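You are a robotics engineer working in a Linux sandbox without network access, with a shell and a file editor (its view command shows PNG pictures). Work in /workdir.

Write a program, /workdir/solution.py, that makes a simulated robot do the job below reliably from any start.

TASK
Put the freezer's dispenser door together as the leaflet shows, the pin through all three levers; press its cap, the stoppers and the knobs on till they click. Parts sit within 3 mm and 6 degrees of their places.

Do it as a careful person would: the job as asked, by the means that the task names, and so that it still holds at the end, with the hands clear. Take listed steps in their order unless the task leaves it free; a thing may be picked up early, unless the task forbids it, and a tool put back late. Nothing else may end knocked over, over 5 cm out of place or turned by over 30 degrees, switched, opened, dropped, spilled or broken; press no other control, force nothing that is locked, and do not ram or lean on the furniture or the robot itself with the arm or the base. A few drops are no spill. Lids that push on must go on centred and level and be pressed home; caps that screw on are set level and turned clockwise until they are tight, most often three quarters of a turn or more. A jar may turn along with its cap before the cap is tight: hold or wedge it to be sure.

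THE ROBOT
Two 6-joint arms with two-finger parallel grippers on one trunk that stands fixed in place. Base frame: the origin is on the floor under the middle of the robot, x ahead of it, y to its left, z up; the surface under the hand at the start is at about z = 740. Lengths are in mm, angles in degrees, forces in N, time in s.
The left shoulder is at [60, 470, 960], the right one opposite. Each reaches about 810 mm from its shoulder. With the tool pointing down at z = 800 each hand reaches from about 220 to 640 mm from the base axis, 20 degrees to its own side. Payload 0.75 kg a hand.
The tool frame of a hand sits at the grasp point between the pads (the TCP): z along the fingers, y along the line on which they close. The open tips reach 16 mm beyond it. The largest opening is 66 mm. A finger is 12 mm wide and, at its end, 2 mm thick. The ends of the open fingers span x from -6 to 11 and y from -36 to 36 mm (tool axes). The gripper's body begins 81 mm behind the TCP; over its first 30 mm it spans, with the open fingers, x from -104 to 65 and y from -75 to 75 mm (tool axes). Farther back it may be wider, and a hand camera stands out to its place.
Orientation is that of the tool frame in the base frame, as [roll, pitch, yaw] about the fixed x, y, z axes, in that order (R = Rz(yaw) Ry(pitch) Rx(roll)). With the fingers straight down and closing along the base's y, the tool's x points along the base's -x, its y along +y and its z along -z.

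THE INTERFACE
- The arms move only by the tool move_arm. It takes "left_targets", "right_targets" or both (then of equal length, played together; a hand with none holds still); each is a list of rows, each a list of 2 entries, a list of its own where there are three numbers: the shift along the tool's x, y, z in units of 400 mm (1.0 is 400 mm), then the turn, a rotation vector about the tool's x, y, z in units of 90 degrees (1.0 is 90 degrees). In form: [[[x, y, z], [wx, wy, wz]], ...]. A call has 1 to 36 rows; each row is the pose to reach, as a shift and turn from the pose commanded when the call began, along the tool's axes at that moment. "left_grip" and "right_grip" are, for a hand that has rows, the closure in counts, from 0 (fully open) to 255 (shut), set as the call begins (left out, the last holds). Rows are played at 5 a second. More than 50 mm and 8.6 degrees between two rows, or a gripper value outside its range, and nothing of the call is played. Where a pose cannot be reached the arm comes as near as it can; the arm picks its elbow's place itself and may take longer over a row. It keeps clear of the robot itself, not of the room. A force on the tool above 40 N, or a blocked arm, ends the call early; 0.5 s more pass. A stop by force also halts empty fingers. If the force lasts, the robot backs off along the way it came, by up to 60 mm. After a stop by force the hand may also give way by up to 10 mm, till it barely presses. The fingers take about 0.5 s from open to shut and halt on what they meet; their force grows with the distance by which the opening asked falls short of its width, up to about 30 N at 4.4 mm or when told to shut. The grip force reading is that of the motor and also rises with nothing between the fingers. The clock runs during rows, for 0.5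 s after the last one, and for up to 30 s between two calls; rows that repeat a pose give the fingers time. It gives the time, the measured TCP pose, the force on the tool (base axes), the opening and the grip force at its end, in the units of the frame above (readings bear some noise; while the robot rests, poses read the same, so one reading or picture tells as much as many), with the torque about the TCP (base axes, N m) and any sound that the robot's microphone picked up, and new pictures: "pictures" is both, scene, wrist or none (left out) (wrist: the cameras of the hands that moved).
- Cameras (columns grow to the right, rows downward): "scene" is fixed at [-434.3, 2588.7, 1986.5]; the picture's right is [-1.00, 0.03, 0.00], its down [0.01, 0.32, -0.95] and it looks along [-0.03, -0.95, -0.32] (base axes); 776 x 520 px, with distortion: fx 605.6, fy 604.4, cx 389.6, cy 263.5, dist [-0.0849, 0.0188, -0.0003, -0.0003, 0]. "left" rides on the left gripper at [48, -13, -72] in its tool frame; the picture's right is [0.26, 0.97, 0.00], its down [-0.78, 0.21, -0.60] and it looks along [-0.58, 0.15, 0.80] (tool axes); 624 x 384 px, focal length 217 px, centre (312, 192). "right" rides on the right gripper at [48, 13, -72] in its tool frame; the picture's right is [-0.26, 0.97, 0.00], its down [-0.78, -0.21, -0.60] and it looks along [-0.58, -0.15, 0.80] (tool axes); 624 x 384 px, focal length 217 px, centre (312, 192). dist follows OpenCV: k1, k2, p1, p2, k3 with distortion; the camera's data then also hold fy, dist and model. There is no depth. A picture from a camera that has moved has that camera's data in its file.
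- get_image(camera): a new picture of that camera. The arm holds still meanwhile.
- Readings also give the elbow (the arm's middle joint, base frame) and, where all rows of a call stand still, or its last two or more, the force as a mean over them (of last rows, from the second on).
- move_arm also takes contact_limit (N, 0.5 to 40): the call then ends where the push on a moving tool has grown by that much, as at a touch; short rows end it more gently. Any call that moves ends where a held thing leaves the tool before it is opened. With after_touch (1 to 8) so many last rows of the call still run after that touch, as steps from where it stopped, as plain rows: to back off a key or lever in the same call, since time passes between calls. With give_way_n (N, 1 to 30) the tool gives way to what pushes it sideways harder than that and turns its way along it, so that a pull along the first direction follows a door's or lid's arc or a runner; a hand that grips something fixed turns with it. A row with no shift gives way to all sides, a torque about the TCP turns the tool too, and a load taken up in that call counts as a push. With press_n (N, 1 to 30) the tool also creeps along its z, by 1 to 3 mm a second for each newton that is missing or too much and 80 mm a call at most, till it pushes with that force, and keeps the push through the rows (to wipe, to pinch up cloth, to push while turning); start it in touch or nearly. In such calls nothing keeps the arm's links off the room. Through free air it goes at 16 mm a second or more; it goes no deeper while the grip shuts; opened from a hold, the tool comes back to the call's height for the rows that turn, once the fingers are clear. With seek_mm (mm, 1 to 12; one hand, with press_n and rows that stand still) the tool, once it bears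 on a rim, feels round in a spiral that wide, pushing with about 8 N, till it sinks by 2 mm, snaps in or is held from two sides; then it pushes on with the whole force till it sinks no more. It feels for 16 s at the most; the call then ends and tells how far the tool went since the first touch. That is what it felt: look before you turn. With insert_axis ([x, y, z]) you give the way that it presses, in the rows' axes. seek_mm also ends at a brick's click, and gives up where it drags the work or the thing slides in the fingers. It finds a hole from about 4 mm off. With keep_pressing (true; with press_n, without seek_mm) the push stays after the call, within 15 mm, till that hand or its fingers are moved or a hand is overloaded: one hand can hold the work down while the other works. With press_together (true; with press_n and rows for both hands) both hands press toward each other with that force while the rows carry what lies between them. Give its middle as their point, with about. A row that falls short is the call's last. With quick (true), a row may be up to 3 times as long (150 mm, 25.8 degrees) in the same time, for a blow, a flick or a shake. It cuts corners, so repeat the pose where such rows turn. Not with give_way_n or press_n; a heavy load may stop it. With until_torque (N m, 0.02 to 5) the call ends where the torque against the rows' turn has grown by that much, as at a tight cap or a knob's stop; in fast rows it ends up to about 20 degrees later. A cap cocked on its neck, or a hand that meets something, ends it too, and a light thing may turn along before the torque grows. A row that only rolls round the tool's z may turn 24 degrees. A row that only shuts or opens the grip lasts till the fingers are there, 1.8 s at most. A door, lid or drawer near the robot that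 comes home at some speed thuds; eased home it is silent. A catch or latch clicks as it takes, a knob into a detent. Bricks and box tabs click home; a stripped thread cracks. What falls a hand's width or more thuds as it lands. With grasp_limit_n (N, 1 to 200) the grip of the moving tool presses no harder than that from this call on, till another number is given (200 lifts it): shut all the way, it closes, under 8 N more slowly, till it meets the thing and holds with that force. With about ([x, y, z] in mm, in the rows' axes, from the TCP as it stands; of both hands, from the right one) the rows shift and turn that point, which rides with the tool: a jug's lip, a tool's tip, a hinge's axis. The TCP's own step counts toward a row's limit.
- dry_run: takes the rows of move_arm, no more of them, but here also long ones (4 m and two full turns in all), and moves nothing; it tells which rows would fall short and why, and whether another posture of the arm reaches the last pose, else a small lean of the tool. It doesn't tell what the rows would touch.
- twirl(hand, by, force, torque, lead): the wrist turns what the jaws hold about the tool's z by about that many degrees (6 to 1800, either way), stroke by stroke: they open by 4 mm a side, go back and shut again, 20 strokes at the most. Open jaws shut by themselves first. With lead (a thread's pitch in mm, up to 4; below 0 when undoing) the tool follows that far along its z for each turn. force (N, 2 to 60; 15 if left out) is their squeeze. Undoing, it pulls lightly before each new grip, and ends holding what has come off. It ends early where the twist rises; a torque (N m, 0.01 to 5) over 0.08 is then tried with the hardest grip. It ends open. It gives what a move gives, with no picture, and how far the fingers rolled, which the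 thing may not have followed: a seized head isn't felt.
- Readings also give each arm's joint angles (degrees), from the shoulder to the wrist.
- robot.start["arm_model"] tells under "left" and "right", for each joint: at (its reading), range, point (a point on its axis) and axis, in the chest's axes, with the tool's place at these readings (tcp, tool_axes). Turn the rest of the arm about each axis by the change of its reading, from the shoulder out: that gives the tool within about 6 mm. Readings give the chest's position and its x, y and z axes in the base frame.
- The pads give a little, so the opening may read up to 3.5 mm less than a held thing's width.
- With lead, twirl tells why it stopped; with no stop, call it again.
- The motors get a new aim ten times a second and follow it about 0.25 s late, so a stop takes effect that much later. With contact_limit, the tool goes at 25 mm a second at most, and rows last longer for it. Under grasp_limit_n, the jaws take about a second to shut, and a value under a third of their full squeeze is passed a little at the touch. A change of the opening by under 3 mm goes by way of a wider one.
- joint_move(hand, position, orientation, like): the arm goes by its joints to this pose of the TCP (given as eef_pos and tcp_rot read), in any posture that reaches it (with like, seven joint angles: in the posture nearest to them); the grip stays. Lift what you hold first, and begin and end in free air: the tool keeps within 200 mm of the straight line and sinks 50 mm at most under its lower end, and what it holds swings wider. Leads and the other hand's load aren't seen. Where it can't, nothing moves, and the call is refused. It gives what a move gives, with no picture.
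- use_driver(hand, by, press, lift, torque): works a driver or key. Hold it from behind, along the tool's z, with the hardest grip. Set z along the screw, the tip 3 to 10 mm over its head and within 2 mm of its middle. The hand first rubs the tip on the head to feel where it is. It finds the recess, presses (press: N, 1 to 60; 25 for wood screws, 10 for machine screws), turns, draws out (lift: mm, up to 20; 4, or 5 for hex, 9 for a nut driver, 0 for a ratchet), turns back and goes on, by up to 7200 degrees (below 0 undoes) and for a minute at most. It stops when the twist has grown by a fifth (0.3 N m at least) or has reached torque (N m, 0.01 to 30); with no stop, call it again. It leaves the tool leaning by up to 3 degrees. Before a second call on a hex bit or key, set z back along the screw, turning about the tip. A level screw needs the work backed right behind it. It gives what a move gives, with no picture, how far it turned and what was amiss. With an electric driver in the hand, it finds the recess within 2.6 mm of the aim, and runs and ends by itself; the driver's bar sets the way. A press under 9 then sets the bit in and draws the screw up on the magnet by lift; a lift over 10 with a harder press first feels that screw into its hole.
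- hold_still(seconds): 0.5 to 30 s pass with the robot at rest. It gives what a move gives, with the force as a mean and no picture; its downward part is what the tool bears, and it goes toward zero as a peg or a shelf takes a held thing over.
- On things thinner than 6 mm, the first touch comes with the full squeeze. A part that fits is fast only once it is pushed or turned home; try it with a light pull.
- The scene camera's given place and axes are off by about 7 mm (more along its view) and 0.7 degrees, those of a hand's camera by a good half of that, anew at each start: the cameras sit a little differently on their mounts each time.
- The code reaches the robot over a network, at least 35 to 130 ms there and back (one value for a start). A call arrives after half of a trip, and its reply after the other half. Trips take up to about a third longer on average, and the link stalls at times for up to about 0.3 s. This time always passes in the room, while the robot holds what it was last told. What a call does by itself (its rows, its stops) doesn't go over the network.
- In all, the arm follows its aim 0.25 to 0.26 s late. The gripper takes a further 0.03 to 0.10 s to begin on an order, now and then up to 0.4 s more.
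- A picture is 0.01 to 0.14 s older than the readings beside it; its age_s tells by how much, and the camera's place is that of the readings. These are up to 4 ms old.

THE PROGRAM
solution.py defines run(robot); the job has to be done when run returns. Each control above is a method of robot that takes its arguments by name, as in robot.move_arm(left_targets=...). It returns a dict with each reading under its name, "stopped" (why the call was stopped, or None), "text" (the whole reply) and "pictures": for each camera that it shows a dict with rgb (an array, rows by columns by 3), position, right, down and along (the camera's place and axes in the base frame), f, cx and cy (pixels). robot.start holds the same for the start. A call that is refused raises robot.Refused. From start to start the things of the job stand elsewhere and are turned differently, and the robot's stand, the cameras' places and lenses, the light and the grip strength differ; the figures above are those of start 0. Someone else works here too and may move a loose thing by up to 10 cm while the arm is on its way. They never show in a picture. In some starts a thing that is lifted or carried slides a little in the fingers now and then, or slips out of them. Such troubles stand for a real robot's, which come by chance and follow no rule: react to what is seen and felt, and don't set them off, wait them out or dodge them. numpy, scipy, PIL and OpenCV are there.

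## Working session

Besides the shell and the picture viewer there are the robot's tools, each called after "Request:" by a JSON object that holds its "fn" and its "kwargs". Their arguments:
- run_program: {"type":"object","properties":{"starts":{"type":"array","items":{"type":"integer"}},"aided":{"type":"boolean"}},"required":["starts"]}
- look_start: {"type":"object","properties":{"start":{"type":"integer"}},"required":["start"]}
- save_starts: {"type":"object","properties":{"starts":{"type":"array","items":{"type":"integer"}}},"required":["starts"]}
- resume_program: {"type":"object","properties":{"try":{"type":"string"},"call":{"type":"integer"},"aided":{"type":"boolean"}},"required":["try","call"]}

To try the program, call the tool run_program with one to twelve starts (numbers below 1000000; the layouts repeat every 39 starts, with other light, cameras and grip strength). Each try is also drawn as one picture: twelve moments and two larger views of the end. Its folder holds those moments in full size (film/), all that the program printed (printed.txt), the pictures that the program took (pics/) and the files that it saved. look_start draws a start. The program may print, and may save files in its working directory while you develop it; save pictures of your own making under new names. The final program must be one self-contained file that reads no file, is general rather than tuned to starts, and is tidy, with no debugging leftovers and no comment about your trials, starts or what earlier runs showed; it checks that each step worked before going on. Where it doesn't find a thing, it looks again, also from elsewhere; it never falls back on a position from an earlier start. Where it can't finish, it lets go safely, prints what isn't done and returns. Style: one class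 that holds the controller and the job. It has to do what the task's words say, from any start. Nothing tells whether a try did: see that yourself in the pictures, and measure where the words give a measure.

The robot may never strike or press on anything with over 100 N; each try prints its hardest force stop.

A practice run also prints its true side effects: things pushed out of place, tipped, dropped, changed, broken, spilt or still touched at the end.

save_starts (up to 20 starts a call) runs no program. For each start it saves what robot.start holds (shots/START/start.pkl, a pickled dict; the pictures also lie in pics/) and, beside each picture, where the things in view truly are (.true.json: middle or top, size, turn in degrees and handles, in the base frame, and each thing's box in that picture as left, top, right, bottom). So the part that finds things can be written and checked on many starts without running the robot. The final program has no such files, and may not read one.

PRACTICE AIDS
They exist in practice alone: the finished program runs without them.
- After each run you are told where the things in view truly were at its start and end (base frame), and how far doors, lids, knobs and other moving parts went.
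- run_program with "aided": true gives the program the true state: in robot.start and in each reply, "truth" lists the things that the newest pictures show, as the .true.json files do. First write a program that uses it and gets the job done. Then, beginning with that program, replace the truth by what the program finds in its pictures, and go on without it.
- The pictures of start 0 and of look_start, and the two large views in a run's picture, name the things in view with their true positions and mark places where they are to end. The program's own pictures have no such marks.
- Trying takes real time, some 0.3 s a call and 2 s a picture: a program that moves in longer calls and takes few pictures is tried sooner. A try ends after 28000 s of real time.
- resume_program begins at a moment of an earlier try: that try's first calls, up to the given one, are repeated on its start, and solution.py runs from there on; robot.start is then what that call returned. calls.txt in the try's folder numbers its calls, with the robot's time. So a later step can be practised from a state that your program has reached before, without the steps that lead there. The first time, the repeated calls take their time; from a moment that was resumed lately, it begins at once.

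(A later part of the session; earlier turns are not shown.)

```bash
cd /workdir && cat src/g_plan.py src/i_job.py src/j_main.py src/z_run.py
```

```text
    # ------------------------------------------------------------ planning

    def strain(self, arm, poses):
        """A cost for each of many tool poses. It grows near the joints' ends and near poses that haven't worked; it is
        infinite out of reach and in the table."""
        costs = np.full(poses.shape[:-2], np.inf)
        above = (poses[..., 2, :3] @ CORNERS.T).min(-1) + poses[..., 2, 3] > TABLE
        if above.any():
            q = self.posture(arm, poses[above])
            margin = joint_margin(q)
            costs[above] = np.where(margin > 1, ((14 - margin).clip(0) / 6)**2 + (q[:, 3] / 120)**2 + (q[:, 5] / 170)**2, np.inf)
        for T in arm.shunned:
            costs += 6 * (norm(poses[..., :3, 3] - T[:3, 3]) < 15) * ((poses * T)[..., :3, :3].sum((-2, -1)) > 2.85)
        return costs

    def way_out(self, arm, T, opening, part):
        """The cost of having the open hand round a part at T, and the best shift that takes the hand away."""
        gap, best = self.gap(arm, T, opening, part), (np.inf, None)
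        if gap > 1:
            for way in (-T[:3, 2], unit(Z - T[:3, 2]), Z)[:3 if abs(T[2, 1]) < 0.1 else 1]:
                if joint_margin(self.posture(arm, pose(way * AWAY) @ T)) > 0:
                    least = min(gap, *(self.gap(arm, pose(way * AWAY * k / 3) @ T, opening, part) for k in (1, 2, 3)))
                    best = min(best, (tightness(least), way * AWAY), key=lambda choice: choice[0])
                    if least == gap:
                        break
        return best

    def pick_cost(self, arm, T, part):
        return self.way_out(arm, T, part.kind.width + 12, part)[0]

    def seat_cost(self, arm, T, part, seat):
        """The cost of bringing a part to its seat with the tool ending at T."""
        cost = self.way_out(arm, T, part.kind.width + 10, part)[0] if arm.hand in part.kind.hands else np.inf
        for share in (1, 0.5) if cost < np.inf else ():
            before = pose(-seat[:3, :3] @ part.kind.way * (part.kind.travel + HOVER) * share) @ T
            cost = max(cost, tightness(self.gap(arm, before, part.kind.width, part)), self.strain(arm, before))
        return cost

    def cheapest(self, arm, poses, cost_of, budget=np.inf):
        """The cost and the index of the best of these tool poses, if it is within the budget."""
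        strains, best = self.strain(arm, poses), (np.inf, None)
        for k in np.argsort(strains):
            if strains[k] >= min(budget, best[0] - 0.3):
                break
            cost = strains[k] + cost_of(poses[k])
            if cost < min(budget, best[0]):
                best = cost, k
        return best

    def plan_seat(self, arm, hold, part, seat):
        """The cost of seating a part that is so held, and how it is to be turned there."""
        turns = part.kind.turns
        cost, k = self.cheapest(arm, seat @ turns @ inv(hold), lambda T: self.seat_cost(arm, T, part, seat))
        return cost, turns[k or 0]

    def grasp_costs(self, kind, planner):
        """For each arm and grasp, what the planner's use of a part so held costs, at once or with a new grip."""
        straight = np.array([[planner(arm, inv(grasp))[0] for grasp in kind.grasps] for arm in self.arms])
        return kind.costs + np.minimum(straight, (kind.costs + straight).min() + DETOUR)

    def plan_grasp(self, part, place, costs, budget=np.inf):
        """The best arm and grasp for a part at this place, if there is one within the budget."""
        kind, best = part.kind, None
        picks = place @ kind.turns @ kind.grasps[:, None]
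        bounds = costs + [self.strain(arm, picks).min(1) for arm in self.arms]
        for side, k in ranked(bounds):
            if bounds[side, k] >= budget:
                break
            arm = self.arms[side]
            cost, turn = self.cheapest(arm, picks[k], lambda T: self.pick_cost(arm, T, part), budget - costs[side, k])
            if turn is not None:
                grasp, opening = kind.turns[turn] @ kind.grasps[k], kind.width + 12
                best = Record(part=part, arm=arm, cost=costs[side, k] + cost, grasp=grasp, opening=opening,
                              away=self.way_out(arm, place @ grasp, opening, part)[1])
                budget = best.cost - 0.3
        return best

    def plan_fetch(self, parts, costs=None, budget=np.inf):
        """The best arm and grasp for any of these parts."""
        best = None
        for part in parts:
            own = part.kind.costs if costs is None else costs
            best = self.plan_grasp(part, part.pose, own, best.cost if best else budget) or best
        return best

    @contextmanager
    def foreseeing(self, things):
        """Plans as if these things were there too."""
        self.foreseen = things
        try:
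            yield
        finally:
            self.foreseen = []

    def newcomers(self, part):
        """The parts that will come onto the door before this one is needed at the latest."""
        last = max(k for k, task in enumerate(self.steps) if task.kind is part.kind and task.colour == part.colour)
        return [new_thing(task.kind.shape, self.door.pose @ task.seat) for task in self.steps[:last] if not task.part]

    def cramped(self, part):
        """Whether a loose part is hard to get at, or will be harder to get at when it is needed."""
        now = self.plan_fetch([part], budget=EASY)
        with self.foreseeing(self.newcomers(part)):
            return not (now and self.plan_fetch([part], budget=now.cost + 1.5))

    def plan_set_down(self, arm, costs, uprightness=(1, 0, -1)):
        """Where on the table the held part is best put, standing if possible, to be gripped anew."""
        part, kind = arm.held, arm.held.kind
        others = self.obstacles(arm)
        spots = np.array([pose(spot) for spot in self.spots])
        crowds = np.array([25 - room(spot[None] + Z * 90, -60, others) for spot in self.spots]) / 10
        best = np.inf, None
        for rests in filter(None, ([T for T in kind.rests if round(T[2, 2]) == up] for up in uprightness)):
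            poses = all_round(rests, len(kind.turns), 24)
            places, crowd = (spots[:, None] @ poses).reshape(-1, 4, 4), crowds.repeat(len(poses))
            bounds = crowd + self.strain(arm, places[:, None] @ (kind.turns @ inv(arm.hold))).min(1)
            places, crowd, bounds = (array[bounds < np.inf] for array in (places, crowd, bounds))
            bounds += self.onward_costs(kind, places, costs)
            for k in np.argsort(bounds):
                if bounds[k] >= best[0] - 1.5:
                    break
                if room(apply(places[k], kind.cloud), 0, others, 0) < 20:
                    continue
                cost, turn = self.cheapest(arm, places[k] @ kind.turns @ inv(arm.hold), lambda T: self.pick_cost(arm, T, part))
                plan = turn is not None and self.plan_grasp(part, places[k], costs, best[0] - cost - crowd[k])
                if plan:
                    best = crowd[k] + cost + plan.cost, places[k] @ kind.turns[turn]
            if best[1] is not None:
                return best[1]
        raise RuntimeError("there is no room to set the part down")

    def onward_costs(self, kind, places, costs):
        """For each place, about what it costs at least to take a part on from there."""
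        onward = np.full(len(places), costs.max())
        for side, k in ranked(costs):
            if costs[side, k] >= onward.min(initial=np.inf) + 4 or not len(places):
                break
            strains = self.strain(self.arms[side], places[:, None] @ (kind.turns @ kind.grasps[k]))
            onward = np.minimum(onward, costs[side, k] + strains.min(1))
        return onward

    def strokes(self, part):
        """Strokes of a lever that push a part over the free table to where a hand gets at it easily, the shortest
        first; each is a shift and the poses from which the lever can make it."""
        others = [thing for thing in self.things if thing is not part]

        def clear(points, shift, needed):
            return all(room(points + shift * share, 0, others, 0) > needed for share in np.linspace(0, 1, 12))

        points, found = apply(part.pose, part.kind.cloud), set()
        for length, heading in itertools.product(range(30, 200, 15), range(0, 360, 15)):
            shift = apply(spin(Z * heading), X * length)
            if (heading not in found and clear(points, shift, min(8, room(points, 0, others, 0) - 1))
                    and self.plan_grasp(part, pose(shift) @ part.pose, part.kind.costs, EASY - 2)):
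                found.add(heading)
                stroke = shift + unit(shift) * 16
                starts = [T for T in sweeping(part, shift) if clear(apply(T, LEVER.cloud), stroke, 5)]
                if starts:
                    yield stroke, np.array(starts)

    def plan_sweep(self, arm, hold, stroke, starts):
        """The cost of making a stroke with a lever that is so held, and the best of the poses to start from."""
        def cost_of(T):
            end = pose(stroke) @ T
            cost = self.strain(arm, end) + 100 * (1 - (T @ hold)[2, 2])
            return cost + (cost < np.inf and max(tightness(self.gap(arm, at, 8) - 3) for at in (T, pose(stroke / 2) @ T, end)))
        cost, k = self.cheapest(arm, starts @ inv(hold), cost_of)
        return cost, starts[k or 0]

    def plan_press(self, arms, part, depth):
        """The best arm and tool pose for pushing a part on by so much with the shut fingertips."""
        way, plans = part.pose[:3, :3] @ part.kind.way, []
        poses = part.pose @ part.kind.crown @ PRESSES
        for arm in arms:
            def cost_of(T):
                ends = pose(-way * HOVER) @ T, pose(way * depth) @ T
                return (between(T[:3, 2], way) / 30)**2 + max(
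                    self.strain(arm, end) + tightness(self.gap(arm, end, 0, part)) for end in ends)
            cost, k = self.cheapest(arm, poses, cost_of)
            if k is not None:
                plans.append((cost, arm, poses[k]))
        if not plans:
            raise RuntimeError("there is no room to press the part")
        return min(plans, key=lambda plan: plan[0])[1:]

    # ------------------------------------------------------------ the job

    def holder(self):
        return next((arm for arm in self.arms if arm.held), None)

    def nearer_arm(self, task):
        return self.right if (task.seat @ task.kind.crown)[1, 3] < -1 else self.left

    def loose(self, task):
        return [part for part in self.things if part.kind is task.kind and part.colour == task.colour and part.seat is None]

    def fetch(self, parts, planner):
        """Gets one of the parts into a hand in a way that the planner can use, if need be by way of a place on the
        table; gives the arm and the planner's plan."""
        if self.holder() and not any(part is self.holder().held for part in parts):
            self.put_away(self.holder())
        costs = self.grasp_costs(parts[0].kind, planner)
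        if costs.min() == np.inf:
            raise RuntimeError("there is no room for a hand")
        for patience in (3, 6, 12, 24, 48):
            arm = self.holder() or self.pick(lambda: self.plan_fetch(parts, costs))
            if arm is None:
                raise RuntimeError("no hand can get at the part")
            cost, plan = planner(arm, arm.hold)
            if arm.firm and cost < costs.min() + DETOUR + patience:
                return arm, plan
            self.set_down(arm, self.plan_set_down(arm, costs))
        raise RuntimeError("the part can't be gripped in a way that fits")

    def put_away(self, arm):
        """Sets the held part down where it is easy to get at."""
        with self.foreseeing(self.newcomers(arm.held)):
            place = self.plan_set_down(arm, arm.held.kind.costs)
        self.set_down(arm, place)

    def sweep_out(self, part):
        """Borrows a lever to push a part that no hand can get at into the open; False if that can't be done."""
        levers = [thing for thing in self.things if thing.kind is LEVER and thing.seat is None and thing is not part]
        best, stroke = 3 * EASY, None
        for way in self.strokes(part) if levers else ():
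            cost = self.grasp_costs(LEVER, lambda arm, hold: self.plan_sweep(arm, hold, *way)).min()
            self.note('STROKE', way[0], len(way[1]), cost)
            if cost < best:
                best, (stroke, starts) = cost, way
            if best < TIGHT:
                break
        if stroke is not None:
            arm, start = self.fetch(levers, lambda arm, hold: self.plan_sweep(arm, hold, stroke, starts))
            try:
                self.sweep(arm, part, stroke, start)
            finally:
                if arm.held:
                    self.put_away(arm)
        return stroke is not None

    def make_room(self):
        """Moves the parts that are in tight places, or that the door's next parts would shut in, into the open."""
        while self.moves_left and not self.holder():
            parts = [part for part in self.things if part.kind and part.seat is None and self.cramped(part)]
            self.moves_left -= bool(parts)
            arm = self.pick(lambda: self.plan_fetch(parts, budget=TIGHT))
            if arm:
                self.put_away(arm)
            elif not any(self.sweep_out(part) for part in parts):
                return

    def put_in(self, task):
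        """Puts a part into its place; gives the arm that did it."""
        for attempt in range(4):
            parts, seat = self.loose(task), self.aim_of(task)
            if not parts:
                raise RuntimeError("the part isn't to be seen")
            arm, turn = self.fetch(parts, lambda arm, hold: self.plan_seat(arm, hold, parts[0], seat))
            if self.insert(arm, task, turn, attempt > 0):
                return arm
        raise RuntimeError("the part doesn't go in")

    def do_step(self, task):
        """Puts the step's part in, looks whether it is home and presses it till it is."""
        arm = self.put_in(task) if task.part is None else self.nearer_arm(task)
        if task.kind is PIN:
            arm = self.press_home(task)
        for pressed in range(4):
            error = self.inspect(arm, task)
            self.note('RESULT', task.name, error, task.clicked)
            if error is None:
                self.things.remove(task.part)
                task.part = None
                raise RuntimeError("the part isn't in its place")
            home = error[:3] @ task.kind.way > -1.8
            clicked = task.clicked == task.kind.clicks
            task.done = (home and clicked) or (pressed > 0 and task.clicked) or (pressed > 2 and home)
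            if task.done:
                return
            arm = self.press_home(task)
        raise RuntimeError("the part doesn't go home")

    def recover(self):
        """After a mishap: draws the hands back, and looks over the table anew unless a part is still held."""
        for arm in self.arms:
            arm.stays = False
            self.wake(arm)
            if self.way_gap(arm, arm.q) < 15 and not arm.held:
                self.drive(arm, self.line(arm, self.tool(arm) @ pose(-Z * 30), 10))
        if not self.holder():
            self.views = []
            self.look_over_table()

    def assemble(self, task):
        for attempt in range(6):
            try:
                if attempt:
                    self.recover()
                self.make_room()
                self.do_step(task)
                break
            except self.mishaps as mishap:
                print(f"{task.name}: {mishap}")
        return task.done

    def prepare(self):
        """Finds the door, calibrates the arms on it and finds the parts."""
        for arm in self.arms:
            self.wake(arm)
        self.survey(SURVEY)
        for arm in self.arms:
            self.fit_mount(arm)
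        if not self.find_door():
            self.survey(SECOND_SURVEY[:4])
            if not self.find_door():
                raise RuntimeError("the door isn't to be seen")
        self.find_furniture()
        for arm in self.arms[::-1]:
            if not self.study_door(arm):
                raise RuntimeError("the door doesn't show well enough")
        self.look_over_table()

    def review(self):
        """Looks at every part once more, and presses home what the later steps have loosened."""
        for task in self.steps[::-1]:
            error = self.inspect(self.nearer_arm(task), task)
            self.note('REVIEW', task.name, error)
            if error is not None and error[:3] @ task.kind.way < -2.2:
                task.done = False
                self.assemble(task)

    def clear_hands(self):
        """Puts down what is still held and takes both hands away."""
        for arm in self.arms:
            arm.stays = False
        for arm in self.arms:
            try:
                if arm.held:
                    self.put_away(arm)
                self.park(arm)
            except self.mishaps as mishap:
                print(f"{arm.hand} hand: {mishap}")

    def work(self):
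        try:
            self.prepare()
            if all(self.assemble(task) for task in self.steps):
                self.review()
        except self.mishaps as mishap:
            print(mishap)
        self.clear_hands()
        undone = [task.name for task in self.steps if not task.done]
        print("Not done: " + ", ".join(undone) if undone else "The door is put together.")


def run(robot):
    DoorAssembly(robot).work()
```

```bash
cd /workdir && cat src/h_skill.py; cat tails/base.py tails/full.py tails/tumble.py
```

```text
    # ------------------------------------------------------------ handling parts

    def measure(self, views, thing, guess, *spreads):
        """The thing's pose as the views show it, or None if it isn't there. Each further spread is tried as long as
        the fit leaves a doubt."""
        best = 0.3, None
        for k, spread in enumerate(spreads):
            fit = locate(views, thing.shape, guess, spread, self.blockers(thing), 4 + 8 * k)
            self.fitted(views, thing, guess, fit)
            if fit.seen > 12 and fit.surprise < 30 and fit.score - 0.003 * fit.surprise - 0.03 * k > best[0]:
                best = fit.score - 0.003 * fit.surprise, fit.pose
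            if best[0] > 0.46:
                break
        return best[1]

    def measure_hold(self, arm, views, doubt=1):
        """Measures how the part lies in the fingers, where it may also have slid down or twisted; gives how far
        its nose is from where it was thought to be."""
        tool, kind = self.tool(arm), arm.held.kind
        guess, grip = tool @ arm.hold, inv(arm.hold) @ pose(PAD)
        down = np.r_[grip[:3, :3] @ (tool[2, :3] * (1, 0, 1)), 0, 0, 0]
        near = (spread_about(grip, np.array([0.8, 0.3, 0.8, 0.6, 1.2, 0.8]) * doubt) + np.outer(down, down) * 4.5**2
                + spread_about(pose(grip[:3, 3]), (0, 0, 0, 0, 0, 5 if kind is LEVER else 0)))
        wide = 2 * near + np.outer(down, down) * 20**2 + spread_about(grip, (2, 0, 2, 0, 7, 0))
        found = self.measure(views, arm.held, guess, near, wide)
        if found is None:
            arm.firm = False
            return np.inf
        arm.hold = inv(tool) @ found
        arm.firm = norm(apply(arm.hold, arm.gripped) - PAD) < 12
        return norm(apply(found, kind.nose) - apply(guess, kind.nose))

    def measure_loose(self, view, part, doubt):
        """Measures where a part is on the table, about so many mm from where it was thought to be; False if it
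        doesn't show there."""
        middle = apply(part.pose, part.middle)
        spread = spread_about(inv(part.pose) @ pose(middle), (doubt, doubt, 1.2, 0.4, 0.4, 0.75 * doubt))
        found = self.measure([view], part, part.pose, spread)
        if found is None:
            return False
        if len(part.kind.turns) > 1:
            found = pose(apply(found, part.middle)) @ swing(part.pose[:3, 2], found[:3, 2]) @ pose(-middle) @ part.pose
        part.pose = found
        return True

    def measure_seated(self, views, part):
        """Measures where a part sits on the door; False if it doesn't show there."""
        found = self.measure(views, part, part.pose, np.r_[0.7 + 2.5 * np.abs(part.kind.way), 1.2, 1.2, 1.2])
        if found is not None:
            part.pose, part.seat = found, inv(self.door.pose) @ found
        return found is not None

    def seat_of(self, task):
        """Where a step's part belongs, on the door and on the part that it sits on."""
        seat = self.door.pose @ task.seat
        if task.base and task.base.part:
            seat[:3, 3] = (task.base.part.pose @ inv(task.base.seat) @ task.seat)[:3, 3]
        return seat

    def aim_of(self, task):
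        """Where the hand lets go of a step's part."""
        return self.seat_of(task) @ pose(Z * task.kind.short)

    def hover(self, plan):
        """Brings the open hand before the part and takes a fresh look at it; False if the plan doesn't fit then."""
        arm, part = plan.arm, plan.part
        self.park(self.other(arm))
        self.set_opening(arm, plan.opening)
        arm.shunned.append(part.pose @ plan.grasp)
        if not self.travel(arm, pose(plan.away) @ part.pose @ plan.grasp):
            return False
        arm.shunned.pop()
        if not self.measure_loose(self.look(arm), part, 4):
            raise RuntimeError("the part isn't where it was")
        T = part.pose @ plan.grasp
        return joint_margin(self.posture(arm, T)) > 0.6 and self.gap(arm, T, plan.opening, part) > 1

    def pick(self, planner):
        """Picks up a part as the planner says; gives the arm that holds it, or None if there is no plan that fits."""
        for plan in itertools.islice(iter(planner, None), 5):
            if self.hover(plan):
                return self.grip(plan)
        return None

    def grip(self, plan):
        """Grips the part before the hand, lifts it and looks how it lies in the fingers."""
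        arm, part, away, T = plan.arm, plan.part, plan.away, plan.part.pose @ plan.grasp
        arm.shunned.append(T)
        self.move(arm, pose(away * 0.55) @ T, 1.5, way=unit(away))
        if self.move(arm, T, 1.2) < 4:
            self.set_opening(arm, 0)
        self.note('GRIP', arm.opening, offset(inv(T) @ self.tool(arm)), self.reply[arm.hand + '_ft_force'], arm.q)
        if not -5 < arm.opening + 1.5 - part.kind.width < 5:
            self.set_opening(arm, plan.opening)
            self.move(arm, pose(away) @ T)
            raise RuntimeError("the fingers missed the part")
        arm.shunned.pop()
        arm.held, arm.hold = part, inv(self.tool(arm)) @ part.pose
        arm.gripped, arm.firm = apply(plan.grasp, PAD), False
        self.lift(arm, T, away)
        self.measure_hold(arm, [self.look(arm)], 2 + abs(T[2, 1]) * 20)
        return arm

    def lift(self, arm, T, away):
        """Lifts the part straight up from T if there is room for that, else by the shift given."""
        needed = min(10, self.gap(arm, T, arm.opening) - 1)
        for first, rest in ((Z * 10, Z * AWAY), (Z * 10, away), (away / 5, away)):
            poses = [pose(first + rest * share) @ T for share in np.linspace(0, 1, 5)]
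            if all(self.strain(arm, end) < np.inf and self.gap(arm, end, arm.opening) > needed for end in poses):
                break
        self.drive(arm, [self.posture(arm, end) for end in poses])

    def push(self, arm, goal, way, most, stride, rise=4):
        """Goes along the way to the goal, pushing harder, up to most N, where it is held up; a click ends it too.
        Gives how far it is from the goal then."""
        force, clicks, missing = 0, self.clicks, (goal - self.tool(arm))[:3, 3] @ way
        while missing > 0.4 and force <= most and self.clicks == clicks:
            lead = min(missing, stride if force == 0 else 3)
            done = self.drive(arm, self.line(arm, pose(way * (lead - missing)) @ goal, 3), way * force)
            before, missing = missing, (goal - self.tool(arm))[:3, 3] @ way
            self.note('push', force, missing, self.reply[arm.hand + '_ft_force'], (self.tool(arm) - goal)[:3, 3])
            if not done:
                break
            if before - missing < 0.4 * lead:
                force += rise
            elif before - missing > lead + 1:
                force = max(0, force - rise / 2)
        return missing

    def let_go(self, arm):
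        """Takes the load off, opens the fingers and draws the hand back."""
        part, opening = arm.held, arm.held.kind.width + 10
        self.drive(arm, [arm.q])
        T = self.tool(arm)
        part.pose = T @ arm.hold
        away = self.way_out(arm, T, opening, part)[1]
        arm.held, arm.stays = None, False
        self.set_opening(arm, opening)
        self.move(arm, pose(-T[:3, 2] * AWAY if away is None else away) @ T)

    def set_down(self, arm, place):
        """Puts the held part on the table, feeling for it from higher up if the part's hold isn't known."""
        part = arm.held
        arm.shunned.append(place @ inv(arm.hold))
        if not self.travel(arm, pose(Z * (25 if arm.firm else AWAY)) @ arm.shunned[-1]):
            raise RuntimeError("there is no way to set the part down")
        if self.measure_hold(arm, [self.look(arm)]) < np.inf:
            self.move(arm, pose(Z * 5) @ place @ inv(arm.hold), 2)
        self.push(arm, pose(-Z * 6) @ place @ inv(arm.hold), -Z, 0, 3)
        self.let_go(arm)
        arm.shunned.pop()
        part.pose = place

    def sweep(self, arm, part, stroke, start):
        """Sets the held lever down behind a part and pushes the part along with it, slowly and close over the table."""
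        def above(T, angle):
            return self.tool(arm, raised(self.posture(arm, T), angle))

        self.park(self.other(arm))
        if not self.travel(arm, above(start @ inv(arm.hold), 8)):
            raise RuntimeError("there is no way to the part")
        view = self.look(arm)
        self.sight_door(view)
        self.measure_hold(arm, [view])
        if not arm.firm:
            raise RuntimeError("the lever has shifted in the fingers")
        T, foot, way = start @ inv(arm.hold), apply(arm.hold, X * 20), unit(stroke)
        for angle, within in ((5.5, 2), (1.5, 3), (0, 1.5)):
            self.move(arm, above(T, angle), within, foot)
        for share in np.linspace(0, 1, int(norm(stroke) / 15) + 2)[1:]:
            self.drive(arm, self.line(arm, pose(stroke * share) @ T, 3), learn=True)
            self.note('SWEEP', apply(self.tool(arm), foot) - apply(pose(stroke * share) @ T, foot))
        part.pose = pose(stroke - way * 14) @ part.pose
        self.move(arm, pose(stroke - way * 25) @ T, 3, foot)
        self.move(arm, above(self.tool(arm), 8))
        self.measure_loose(self.look(arm), part, 8)

    def press(self, arms, part, depth):
        """Sets the shut fingertips of one of these arms before a part that is to be pushed on by so much."""
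        arm, T = self.plan_press(arms, part, depth)
        way = part.pose[:3, :3] @ part.kind.way
        self.park(self.other(arm))
        self.set_opening(arm, 0)
        if not self.travel(arm, pose(-way * HOVER) @ T):
            raise RuntimeError("there is no way to the part")
        self.move(arm, pose(-way * 5) @ T, 1.2, Z * 16, way)
        return arm, pose(way * depth) @ T, way

    def back_off(self, arm, way):
        arm.stays = False
        self.drive(arm, [arm.q])
        self.move(arm, pose(-way * HOVER) @ self.tool(arm))

    def press_home(self, task):
        """Pushes a part that is in its place the rest of its way, with the fingertips."""
        part, clicks = task.part, self.clicks
        depth = offset(inv(part.pose) @ self.seat_of(task))[:3] @ part.kind.way
        if part.kind is CAP:
            self.brace_pin(task.base.part)
        arm, goal, way = self.press([arm for arm in self.arms if arm.hand in part.kind.hands], part, depth)
        self.push(arm, pose(way * 4) @ goal, way, part.kind.force, 10, 5)
        task.clicked |= self.clicks > clicks
        part.pose = self.seat_of(task)
        part.seat = inv(self.door.pose) @ part.pose
        self.back_off(arm, way)
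        if part.kind is CAP:
            self.back_off(self.right, -way)
        return arm

    def brace_pin(self, pin):
        """Holds the pin's head against the door with the right hand's fingertips."""
        arm, goal, way = self.press([self.right], pin, 0)
        self.push(arm, pose(way * 6) @ goal, way, CAP.force, 5, 8)
        arm.stays = True

    def sight(self, arm, task, witness, doubt=1):
        """Looks at the door, the seat and the held part, also with the other hand as a witness; gives by how much
        the part had shifted in the fingers."""
        views = [self.look(arm) for arm in [arm] + [self.other(arm)] * witness]
        for view in views:
            self.sight_door(view)
        if task.base:
            self.measure_seated(views, task.base.part)
        return self.measure_hold(arm, views, doubt)

    def insert(self, arm, task, turn, wary):
        """Brings the held part before its seat, lines it up by sight and pushes it in. When wary, the other hand's
        camera looks on."""
        part, kind, other = arm.held, arm.held.kind, self.other(arm)
        way = self.seat_of(task)[:3, :3] @ kind.way

        def before(distance):
            return pose(-way * distance) @ self.aim_of(task) @ turn @ inv(arm.hold)

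        self.park(other)
        arm.shunned.append(before(0))
        if not self.travel(arm, before(kind.travel + HOVER)):
            raise RuntimeError("there is no way to the seat")
        arm.stays = True
        mouth = apply(before(kind.travel) @ arm.hold, kind.nose)
        witness = (wary or kind is PIN) and kind is not CAP and self.face(other, mouth, 200, 25 * SIDE[other.hand], 48)
        if kind is CAP:
            self.brace_pin(task.base.part)
        doubt = 2.5 if wary or kind is PIN else 1
        self.sight(arm, task, witness, doubt)
        for _ in range(4):
            if not arm.firm:
                raise RuntimeError("the part has shifted in the fingers")
            self.move(arm, before(kind.travel + 4), 0.9, apply(arm.hold, kind.nose), way)
            if self.sight(arm, task, witness, doubt) < 1.5:
                break
        else:
            raise RuntimeError("the part doesn't keep still in the fingers")
        nose = apply(arm.hold, kind.nose)
        miss = apply(self.tool(arm), nose) - apply(before(0), nose)
        if norm(np.cross(miss, way)) > 0.9:
            self.move(arm, before(kind.travel + 4), 0.7, nose, way)
        self.note('lined', apply(self.tool(arm), nose) - apply(before(kind.travel), nose))
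        clicks, rise = self.clicks, min(4, kind.force / 3)
        entered = self.push(arm, before(kind.travel - 7), way, min(kind.force, 8), 4, rise) < 2.5
        if entered:
            if witness:
                self.park(other)
            entered = self.push(arm, before(0.5), way, min(kind.force, 16), 10, rise) < 6
        if entered and kind is LEVER:
            entered = self.sight(arm, task, False) < np.inf and norm(
                apply(self.tool(arm) @ arm.hold, kind.nose) - apply(self.aim_of(task), kind.nose)) < 3.5
        if not entered:
            self.drive(arm, [arm.q])
            self.move(arm, pose(way * ((before(kind.travel + HOVER) - self.tool(arm))[:3, 3] @ way)) @ self.tool(arm))
            arm.stays = False
        elif not kind.short and self.clicks == clicks:
            self.push(arm, before(-4), way, kind.force, 3, 7)
        if kind is CAP:
            self.back_off(other, -way)
        if entered:
            task.clicked = self.clicks > clicks
            self.let_go(arm)
            arm.shunned.pop()
            task.part, part.pose = part, self.aim_of(task) if kind is PIN else self.seat_of(task)
            part.seat = inv(self.door.pose) @ part.pose
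        return entered

    def inspect(self, arm, task):
        """How far a step's part is from its seat, in its own axes; None if it doesn't show there from anywhere."""
        crown = (task.part.pose @ task.kind.crown)[:3, 3]
        for turn in (None, 0, 40, -40):
            if turn is None or self.face(arm, crown - Z * 15, 170, turn, 40):
                view = self.look(arm)
                self.sight_door(view)
                if task.base:
                    self.measure_seated([view], task.base.part)
                if self.measure_seated([view], task.part):
                    return offset(inv(self.seat_of(task)) @ task.part.pose)
        return None


import pickle, time, traceback, sys
np.set_printoptions(suppress=True, linewidth=200, precision=1)
KINDS = {'draw valve': VALVE, 'twist valve': VALVE, 'prime stopper': STOPPER, 'draw lever': LEVER, 'lever knob': KNOB, 'pin cap': CAP, 'pivot pin': PIN}
NAMES={id(LEAFLET_FOOT):'foot',id(HOLDER):'holder',id(CRADLE):'cradle',id(LEAFLET):'leaflet',id(DOOR):'door',id(VALVE.shape):'valve',id(STOPPER.shape):'stopper',id(LEVER.shape):'lever',id(PIN.shape):'pin',id(CAP.shape):'cap',id(KNOB.shape):'knob'}
class Spy:
    def __init__(s, robot): s.r = robot; s.start = robot.start; s.Refused = robot.Refused; s.n = 0; s.truth = [robot.start.get('truth')]; s.log = []; s.t = 0; s.texts = []
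    def __getattr__(s, name):
        def call(**k):
            r = getattr(s.r, name)(**k); s.n += 1; s.t = r.get('time', s.t)
            if r.get('truth') and r.get('pictures'): s.truth.append(r['truth'])
            if r.get('pictures'): s.rgb = list(r['pictures'].values())[0]['rgb']
            for l in r.get('text', '').split('\n'):
                if name != 'get_image' and l.strip() and not l.startswith(('left_', 'right_', 'time', 'chest')): s.texts.append('[%d] TEXT %s' % (s.n, l[:200]))
            s.log.append((s.n, name, {a: b for a, b in r.items() if a not in ('pictures', 'truth', 'text')}))
            return r
        return call
class Dev(DoorAssembly):
    def __init__(s, robot):
        s.pics = []; s.moves = []; s.notes = []; s.cpu = time.process_time(); super().__init__(Spy(robot))
    def new_arm(s, hand):
        return super().new_arm(hand) if s.robot.start['time'] == 0 else Record(hand=hand)
    def note(s, *a):
        t = ' '.join(str(round(float(x), 2)) if isinstance(x, (float, np.floating)) else str(x) for x in a); s.notes.append('[%d] ' % s.robot.n + t)
    def look(s, arm):
        v = super().look(arm); v.n = s.robot.n
        s.pics.append(dict(n=v.n, hand=arm.hand, q=arm.q, opening=arm.opening, mount=arm.mount, camera=v.camera, f=v.f, cx=v.centre[0] + .5, cy=v.centre[1] + .5, rgb=s.robot.rgb, truth=s.robot.truth[-1])); return v
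    def drive(s, arm, postures, force=np.zeros(3), **k):
        q0, sag = arm.q, arm.lag.copy(); r = super().drive(arm, postures, force, **k)
        s.moves.append(dict(n=s.robot.n, hand=arm.hand, q0=q0, path=np.array(postures), aim=inverse(arm.hand, arm.aim), q=arm.q, sag=sag, force=force, held=arm.held is not None, done=r)); return r
    def sight_door(s, view):
        r = super().sight_door(view); s.note('door', view.arm.hand, r, *((s.sightings[-1].error, s.sightings[-1].misfit) if r else ())); return r
    def fitted(s, views, thing, guess, fit):
        s.note('fit', thing.colour, fit.score, fit.seen, fit.surprise, offset(inv(guess) @ fit.pose))
        for view in views: [p for p in s.pics if p['n'] == view.n][0].setdefault('fits', []).append((thing.shape, inv(view.camera) @ fit.pose))
    def find_things(s):
        super().find_things(); s.note('FOUND', *['%s(%.0f,%.0f%s)' % (NAMES.get(id(t.shape), 'block')[:4], *t.pose[:2, 3], 'U' if t.pose[2, 2] < -.9 else 'L' * bool(t.kind and t.kind is not PIN and t.pose[2, 2] < .9)) for t in s.things if t.seat is None])
    def look_over_table(s):
        super().look_over_table(); checkpoint(s, 'map')
    def hover(s, plan):
        G = plan.part.pose @ plan.grasp; s.note('PLAN', plan.part.colour, plan.arm.hand, plan.cost, plan.part.pose[:2, 3], 'tilt', between(G[:3, 2], -Z), 'lean', np.degrees(np.arcsin(G[2, 1])), 'head', bearing(-G[:3, 0] + G[:3, 2]), 'gap', s.gap(plan.arm, G, plan.opening, plan.part), plan.away); return super().hover(plan)
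    def set_down(s, arm, place):
        s.note('RELAY', place[:3, 3], 'up %.1f' % place[2, 2]); return super().set_down(arm, place)
    def assemble(s, task):
        r = super().assemble(task)
        if r: checkpoint(s, 'step%d' % [t.name for t in s.steps].index(task.name))
        return r
    def recover(s):
        s.note('RECOVER'); return super().recover()
    def save(s):
        open('notes.txt', 'w').write('\n'.join(s.notes) + '\n'); open('texts.txt', 'w').write('\n'.join(s.robot.texts) + '\n')
        pickle.dump(dict(pics=s.pics, moves=s.moves, errors=s.errors, door=s.door and s.door.pose, truth=s.robot.truth, log=s.robot.log), open('log.pkl', 'wb'))
        print('calls', s.robot.n, 'pics', len(s.pics), 'cpu %.0f' % (time.process_time() - s.cpu))
def run(robot):
    job = Dev(robot)
    try: main(job)
    except Exception: print(traceback.format_exc()[-900:])
    finally: job.save()
def latest(j, name):
    return [[t for t in T if t['name'] == name] for T in j.robot.truth if any(t['name'] == name for t in T)][-1]
BINDER = block_shape((0, -39, 0), (285, 39, 318))
def true_fixtures(j):
    c = latest(j, 'dispenser door')[0]['centre']
    j.door_guess = pose((c[0] + 1, c[1], DOOR_TOP)); j.door = new_thing(DOOR, j.door_guess); j.things.append(j.door)
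    j.things.append(new_thing(BINDER, pose((c[0] + 301 - 142, c[1] - 580, TABLE))))
def true_leaflet(j):
    t = latest(j, 'leaflet')[0]; j.things.append(new_thing(LEAFLET, pose((*t['centre'][:2], TABLE), Z * (t['yaw'] + 90)) @ pose(-96 * X, Y * 27)))
def true_parts(j, first=True):
    seen = {}
    for T in j.robot.truth:
        for t in T: seen[t['name'], round(t['centre'][0] / 8), round(t['centre'][1] / 8)] = t
    c = latest(j, 'dispenser door')[0]['centre']; knobs = [t.colour for t in j.steps if t.kind is KNOB and not t.part] * 2; out = []
    for t in seen.values():
        k = KINDS.get(t['name'])
        if k is None or t['centre'][2] > 800 or t['centre'][2] < 700 or any(norm(np.array(t['centre']) - o) < 10 for o in out): continue
        if t.get('tilt', 0) > 20 and k is not PIN: raise KeyError('LYING %s' % t)
        out.append(t['centre']); T = pose((*t['centre'][:2], TABLE))
        if k is LEVER: T = T @ spin(Z * (t['yaw'] + 90)) @ pose(-16 * X)
        if k is PIN: T = pose(np.array(t['centre']) + Y * 98, X * 90)
        col = knobs.pop(0) if k is KNOB else {'draw valve': 'white', 'twist valve': 'blue', 'prime stopper': 'red', 'pin cap': 'green'}.get(t['name'], 'steel')
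        j.things.append(new_thing(k.shape, T, k, col))
    if first: j.things += [new_thing(HOLDER, pose((c[0] + 26, c[1] - 260, TABLE))), new_thing(CRADLE, pose((c[0] - 124, c[1] - 237, TABLE)))]
def checkpoint(j, name):
    d = {k: v for k, v in j.__dict__.items() if k not in ('robot', 'pics', 'moves', 'notes', 'views', 'reply', 'dbg', 'mishaps', 'cpu')}
    class P(pickle.Pickler):
        def persistent_id(s, o):
            for n in ('VALVE', 'STOPPER', 'LEVER', 'PIN', 'CAP', 'KNOB', 'DOOR'):
                if o is globals()[n]: return n
    P(open('cp_%s_%d.pkl' % (name, j.robot.n), 'wb')).dump(d)
def restore(j, f):
    class U(pickle.Unpickler):
        def persistent_load(s, n): return globals()[n]
    j.__dict__.update(U(open(f, 'rb')).load()); j.views = []; j.robot.start and j.take_reading(j.robot.start)
    for k in range(9999): next(NUMBERS)
def verdict(j):
    D = np.array(latest(j, 'dispenser door')[0]['centre']) + (1, 0, 37); out = []
    for task in j.steps:
        want = apply(task.seat, new_thing(task.kind.shape, None).middle) + D; got = None
        for T in j.robot.truth[-14:]:
            for t in T or ():
                if KINDS.get(t['name']) is task.kind and norm(t['centre'] - want) < 25: got = t
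        out.append('?' if got is None else '%.0f' % norm(got['centre'] - want) + ('/%d' % got['tilt'] if got.get('tilt') and task.name not in ('pin', 'cap') else '') + ('!' if task.kind.clicks and not task.clicked else ''))
    print('off:', *out)
def main(j):
    j.work()
    if j.robot.truth[0]: verdict(j)
def tumble(j, part, up):
    kind = part.kind; foot = kind.grasps[:, 2, 2] > .45
    slant = np.where(abs(kind.grasps[:, 2, 2] + .5) < .05, 0, np.inf) + np.zeros((2, 1))
    arm = j.pick(lambda: j.plan_fetch([part], slant))
    costs = np.where(foot, 0, np.inf) + np.zeros((2, 1)) if up < 0 else kind.costs + np.zeros((2, 1))
    j.set_down(arm, j.plan_set_down(arm, costs, (0,)))
    if up < 0:
        arm = j.pick(lambda: j.plan_fetch([part], costs)); j.set_down(arm, j.plan_set_down(arm, costs, (-1,)))
    j.note('TUMBLED', part.colour, part.pose[:3, 3], part.pose[:3, 2])
    if kind in (CAP, KNOB) if False else kind is CAP or kind is KNOB:
        for turn in (-50, 0, 50):
            if j.face(arm, apply(part.pose, part.middle), 130, turn, 45): j.look(arm)
def main(j):
    j.prepare(); odd = int(round(j.door.pose[1, 3] / 50)) % 2
    for k, kind in enumerate((CAP, KNOB, STOPPER, VALVE, LEVER)):
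        try: tumble(j, [t for t in j.things if t.kind is kind and not j.cramped(t)][0], 0 if (k + odd) % 2 or kind is LEVER else -1)
        except Exception as m: print('tumble', k, repr(m)[:80]); j.recover(); j.clear_hands()
    j.recover()
    for l in j.notes:
        if 'TUMBLED' in l: print(l[:170])
    print([l for l in j.notes if 'FOUND' in l][-1])
```

```bash
cd /workdir && cat dev.py && cat ft.py && cat ed.py && cat build.py && ls runs | tail -40 && df -h /workdir | tail -1
```

```text
import pickle,glob,sys,time
from scipy.optimize import least_squares
_s=''.join(open(_f).read() for _f in sorted(glob.glob('/workdir/src/[a-y]_*.py'))); open('/tmp/all_src.py','w').write(_s); exec(compile(_s,'/tmp/all_src.py','exec'))
np.set_printoptions(suppress=True,linewidth=200,precision=2)
def read_pose(r,h):
    T=pose(r[h+'_eef_pos']); T[:3,:3]=Rotation.from_euler('xyz',r[h+'_tcp_rot'],degrees=True).as_matrix(); return T
def given(pic):
    T=pose(pic['position']); T[:3,:3]=Rotation.from_matrix(np.array([pic['right'],pic['down'],pic['along']]).T).as_matrix(); return T
def draw(view,items,sc=2,box=None,mask=False,gamma=.7):
    im=cv2.resize(np.clip(getattr(view,'rgb',view.image),0,255).astype(np.uint8)[:,:,::-1],None,fx=sc,fy=sc,interpolation=cv2.INTER_CUBIC)
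    im=(255*(im/255.)**gamma).astype(np.uint8)
    for k,(sh,T) in enumerate(items):
        e=visible(view,sh,T,[new_thing(*o) for j,o in enumerate(items) if j!=k])
        for p in e.pixel: cv2.circle(im,tuple(((p+.5)*sc*16-8).astype(int)),10,[(0,255,0),(0,0,255),(0,255,255),(255,0,255)][k%4],-1,cv2.LINE_AA,4)
    if mask: cv2.drawContours(im,cv2.findContours(cv2.resize(view.mask.astype(np.uint8),im.shape[1::-1],interpolation=0),cv2.RETR_LIST,1)[0],-1,(255,0,255),1)
    im=cv2.rotate(im,cv2.ROTATE_180)
    return im if box is None else im[int(box[1]*sc):int(box[3]*sc),int(box[0]*sc):int(box[2]*sc)]
def tile(ims,cols,name='/workdir/m.png'):
    H=max(i.shape[0] for i in ims); W=max(i.shape[1] for i in ims)
    ims=[np.pad(i,((0,H-i.shape[0]),(0,W-i.shape[1]),(0,0))) for i in ims]
    while len(ims)%cols: ims.append(ims[0]*0)
    cv2.imwrite(name,np.vstack([np.hstack(ims[i:i+cols]) for i in range(0,len(ims),cols)]))
def label(im,t):
    im=im.copy(); cv2.putText(im,t,(4,14),0,.5,(0,0,0),3); cv2.putText(im,t,(4,14),0,.5,(0,255,255),1); return im
def bundle(build,P,free,views,Ts,sigs=(1.5,1,.7,.7),prior=(.01,)*6,psig=3.,eps=.05,groups=None):
    """shape parameters + one pose per group of views; build(P,view)"""
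    P=dict(P); Ts=[T.copy() for T in Ts]; P0=dict(P); T0=[T.copy() for T in Ts]; m=len(free); N=m+6*len(Ts); groups=groups or list(range(len(views)))
    for sig in sigs:
        for it in range(2):
            H=np.zeros((N,N)); g=np.zeros(N); stat=[]; cache={}
            for j,v in zip(groups,views):
                key=getattr(v,'key',0)
                if key not in cache: cache[key]=build(P,key),[build({**P,k:P[k]+eps},key) for k in free]
                sh,alt=cache[key]; T=Ts[j]; e=visible(v,sh,T)
                if len(e.index)<5: continue
                miss,w=match_edges(v,e,sig); sure=w; w=w*e.weight; S=inv(v.camera)@T; eye=inv(S)[:3,3]; J=np.zeros((len(miss),N))
                for k,a in enumerate(alt):
                    if len(a.edges)==len(sh.edges): J[:,k]=np.clip(((project(v,apply(S,outline(a,eye)[0][e.index]))-e.pixel)*e.normal).sum(1)/eps,-10,10)
                J[:,m+6*j:m+6*j+6]=np.einsum('ni,nij->nj',e.normal,e.motion)
                H+=J.T@(J*w[:,None]); g+=J.T@(w*miss); stat.append((len(w),w.sum()/e.weight.sum(),np.sqrt((w*miss**2).sum()/w.sum())))
            pw=np.r_[np.full(m,1/psig**2),np.tile(prior,len(Ts))]
            x0=np.r_[[P0[k]-P[k] for k in free],np.concatenate([offset(inv(T)@t0) for T,t0 in zip(Ts,T0)])]
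            d=np.linalg.solve(H+np.diag(pw),g+pw*x0)
            for k,x in zip(free,d): P[k]+=x
            Ts=[T@step(d[m+6*j:][:6]) for j,T in enumerate(Ts)]
    return P,Ts,np.array(stat)
def load_views(run,recal=True):
    L=pickle.load(open(run+'/log.pkl','rb')); V=[]
    for p in L['pics']:
        k=12*HANDS.index(p['hand']); e=L['errors']
        v=new_view(p,forward(p['hand'],p['q']+e[k:k+6])@step(e[k+6:k+12])@p['mount'] if recal else p['camera'],finger_hulls(p['mount'],p['opening'])); v.rgb=p['rgb']; v.n=p['n']; v.hand=p['hand']; v.truth=p['truth']; V.append(v)
    return L,V
def ortho(v,z=740,box=(100,1000,-800,700),res=2):
    x,y=np.meshgrid(np.arange(box[1],box[0],-res),np.arange(box[3],box[2],-res),indexing='ij'); P=apply(inv(v.camera),np.stack([x,y,0*x+z],-1)); px=project(v,P)
    return sample(v,px)*uncovered(v,P.reshape(-1,3)).reshape(x.shape)[...,None]
# offline finder test on picture logs
from dev import *
exec(open('tails/base.py').read())
import os
class Off(DoorAssembly):
    def __init__(s,L):
        s.things,s.sightings,s.views=[],[],[]; s.steps=leaflet_steps(); s.door=None; s.errors,s.covariance=np.zeros(len(DOUBT)),np.diag(DOUBT**2); s.notes=[]
        s.left,s.right=s.arms=[Record(hand=h,mount=[p['mount'] for p in L['pics'] if p['hand']==h][0],slack=np.eye(4),offsets=slice(12*k,12*k+6),tweak=slice(12*k+6,12*k+12),held=None) for k,h in enumerate(HANDS)]
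    def note(s,*a): s.notes.append(' '.join(str(round(float(x),2)) if isinstance(x,(float,np.floating)) else str(x) for x in a))
    def add(s,p):
        arm=s.arms[HANDS.index(p['hand'])]; v=s.view_of(arm,p,p['q'],p['opening']); arm.opening=p['opening']; s.views.append(v); return v
import dev
NAMES={id(LEAFLET_FOOT):'foot',id(HOLDER):'holder',id(CRADLE):'cradle',id(LEAFLET):'leaflet',id(DOOR):'door',id(VALVE.shape):'valve',id(STOPPER.shape):'stopper',id(LEVER.shape):'lever',id(PIN.shape):'pin',id(CAP.shape):'cap',id(KNOB.shape):'knob'}
dev.NAMES=NAMES
def plan_view(j):
    bare,taken,top=j.dbg[:3]; im=np.dstack([bare*255]*3).astype(np.uint8); im[taken]=(0,0,160); im[~top]//=2
    if len(j.dbg)>3: im[j.dbg[3]]=(255,0,255)
    im=cv2.resize(im,None,fx=2,fy=2,interpolation=0); px=lambda P:((P[:,:2]-GRID[0,0,:2])/CELL*2+1)[:,::-1].round().astype(np.int32)
    for t in j.things: cv2.polylines(im,[cv2.convexHull(px(apply(t.pose,cloud(t.shape,50))))],True,(0,200,0),1)
    for p in px(j.spots): cv2.circle(im,tuple(p),1,(255,100,0),-1)
    return im[::-1,::-1].copy()
def compare(j,TH):
    out=[]; used=set()
    for t in TH:
        c=[f for f in j.things if f.shape is t.shape and (t.kind is KNOB or f.colour==t.colour or not t.kind)]
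        f=min(c,key=lambda f:norm(apply(f.pose,f.middle)-apply(t.pose,t.middle)),default=None); nm=NAMES[id(t.shape)]
        if f is None: out.append('MISS '+nm); continue
        used.add(f.number); d=norm(apply(f.pose,f.middle)-apply(t.pose,t.middle)); ax=0 if t.kind is LEVER or not t.kind else 2; a=between(f.pose[:3,ax],t.pose[:3,ax]); a=min(a,180-a) if not t.kind else a
        out.append('%s%s%.0f'%('BAD ' if d>8 or a>10 else '',nm[:2],d)+('/%.0f'%a if a>2 else ''))
    out+=['EXTRA %s %s %s'%(NAMES.get(id(f.shape),'block'),f.pose[:2,3].round(),(f.half*2).round()) for f in j.things[1:] if f.number not in used and f.seat is None and f.shape is not LEAFLET_FOOT]
    return ' '.join(out)
if __name__=='__main__':
  ims=[]
  for run in sys.argv[1:]:
    L=pickle.load(open(glob.glob('runs/*'+run)[0]+'/log.pkl','rb')); L['pics']=L['pics'][:24]; j=Off(L); t0=time.time()
    for p in L['pics'][:14]: j.add(p)
    cache='/tmp/ft_%s.pkl'%run; t1=t0
    if os.path.exists(cache):
        j.errors,j.door_guess,j.left.mount,j.right.mount=pickle.load(open(cache,'rb')); j.door=new_thing(DOOR,j.door_guess@step(j.errors[-6:])); j.things=[j.door]; j.views=[]
        for p in L['pics']: j.add(p)
    else:
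        for arm in j.arms: arm.mount=pose(np.array([48,-13*SIDE[arm.hand],-72])-arm.mount[:3,3])@arm.mount; j.fit_mount(arm)
        j.notes=[]; ok=j.find_door(); t1=time.time()
        for p in L['pics'][14:24]: j.sight_door(j.add(p))
        pickle.dump((j.errors,j.door_guess,j.left.mount,j.right.mount),open(cache,'wb'))
    t2=time.time(); j.find_things(); T=Record(robot=Record(truth=[p['truth'] for p in L['pics']]),things=[],steps=leaflet_steps()); true_parts(T); true_leaflet(T)
    print(run,compare(j,T.things),'| %.0f %.0f %.0f s'%(t1-t0,t2-t1,time.time()-t2),flush=True); ims.append(label(plan_view(j),run))
    print('    ',*[n.split()[1][:2]+n.split()[2] for n in j.notes if 'BEST' in n],j.notes[0])
    open('/tmp/ft_%s.txt'%run,'w').write('\n'.join(j.notes)); pickle.dump([(NAMES[id(t.shape)],apply(t.pose,t.middle),t.pose) for t in T.things],open('/tmp/ft_%s.tr'%run,'wb'))
    pickle.dump(dict(things=[(NAMES.get(id(t.shape)),t.shape if id(t.shape) not in NAMES else None,t.pose,t.colour) for t in j.things],spots=j.spots,errors=j.errors,mounts=[a.mount for a in j.arms]),open('/workdir/maps/%s.pkl'%run,'wb'))
    if os.environ.get('DBG'): print('\n'.join(j.notes))
  tile(ims,min(2,len(ims)),os.environ.get('OUT','m.png'))
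def sub(f,a,b):
    f='/workdir/'+(f if '/' in f or f.endswith('.py') else __import__('glob').glob('/workdir/src/'+f+'_*.py')[0][9:]); s=open(f).read(); assert s.count(a)==1,(f,a[:60],s.count(a)); open(f,'w').write(s.replace(a,b))
def cut(f, a, b, new=''):
    import glob
    p=glob.glob('/workdir/src/'+f+'_*.py')[0]; s=open(p).read(); i=s.index(a); k=s.index(b,i) if b else len(s); open(p,'w').write(s[:i]+new+s[k:])
import sys,glob
s=''.join(open(f).read() for f in sorted(glob.glob('/workdir/src/[a-y]_*.py')))
s+=''.join(open(f).read() for f in (['/workdir/tails/base.py','/workdir/tails/'+sys.argv[1]+'.py'] if len(sys.argv)>1 else ['/workdir/src/z_run.py']))
compile(s,'solution.py','exec'); open('/workdir/solution.py','w').write(s); print(s.count('\n'),'lines')
021_start28
021_start34
021_start35
021_start5
022_start41
022_start46
022_start47
022_start48
022_start49
022_start50
023_start44
023_start54
023_start58
023_start65
023_start67
023_start89
024_start81
024_start82
024_start84
024_start88
024_start90
024_start92
024_start94
024_start95
025_start56
025_start80
025_start86
025_start91
026_start54
026_start58
026_start65
026_start67
027_start104
027_start106
027_start128
027_start55
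027_start57
027_start83
027_start93
027_start97
/dev/vda        252G  8.4G   73G  11% /
```

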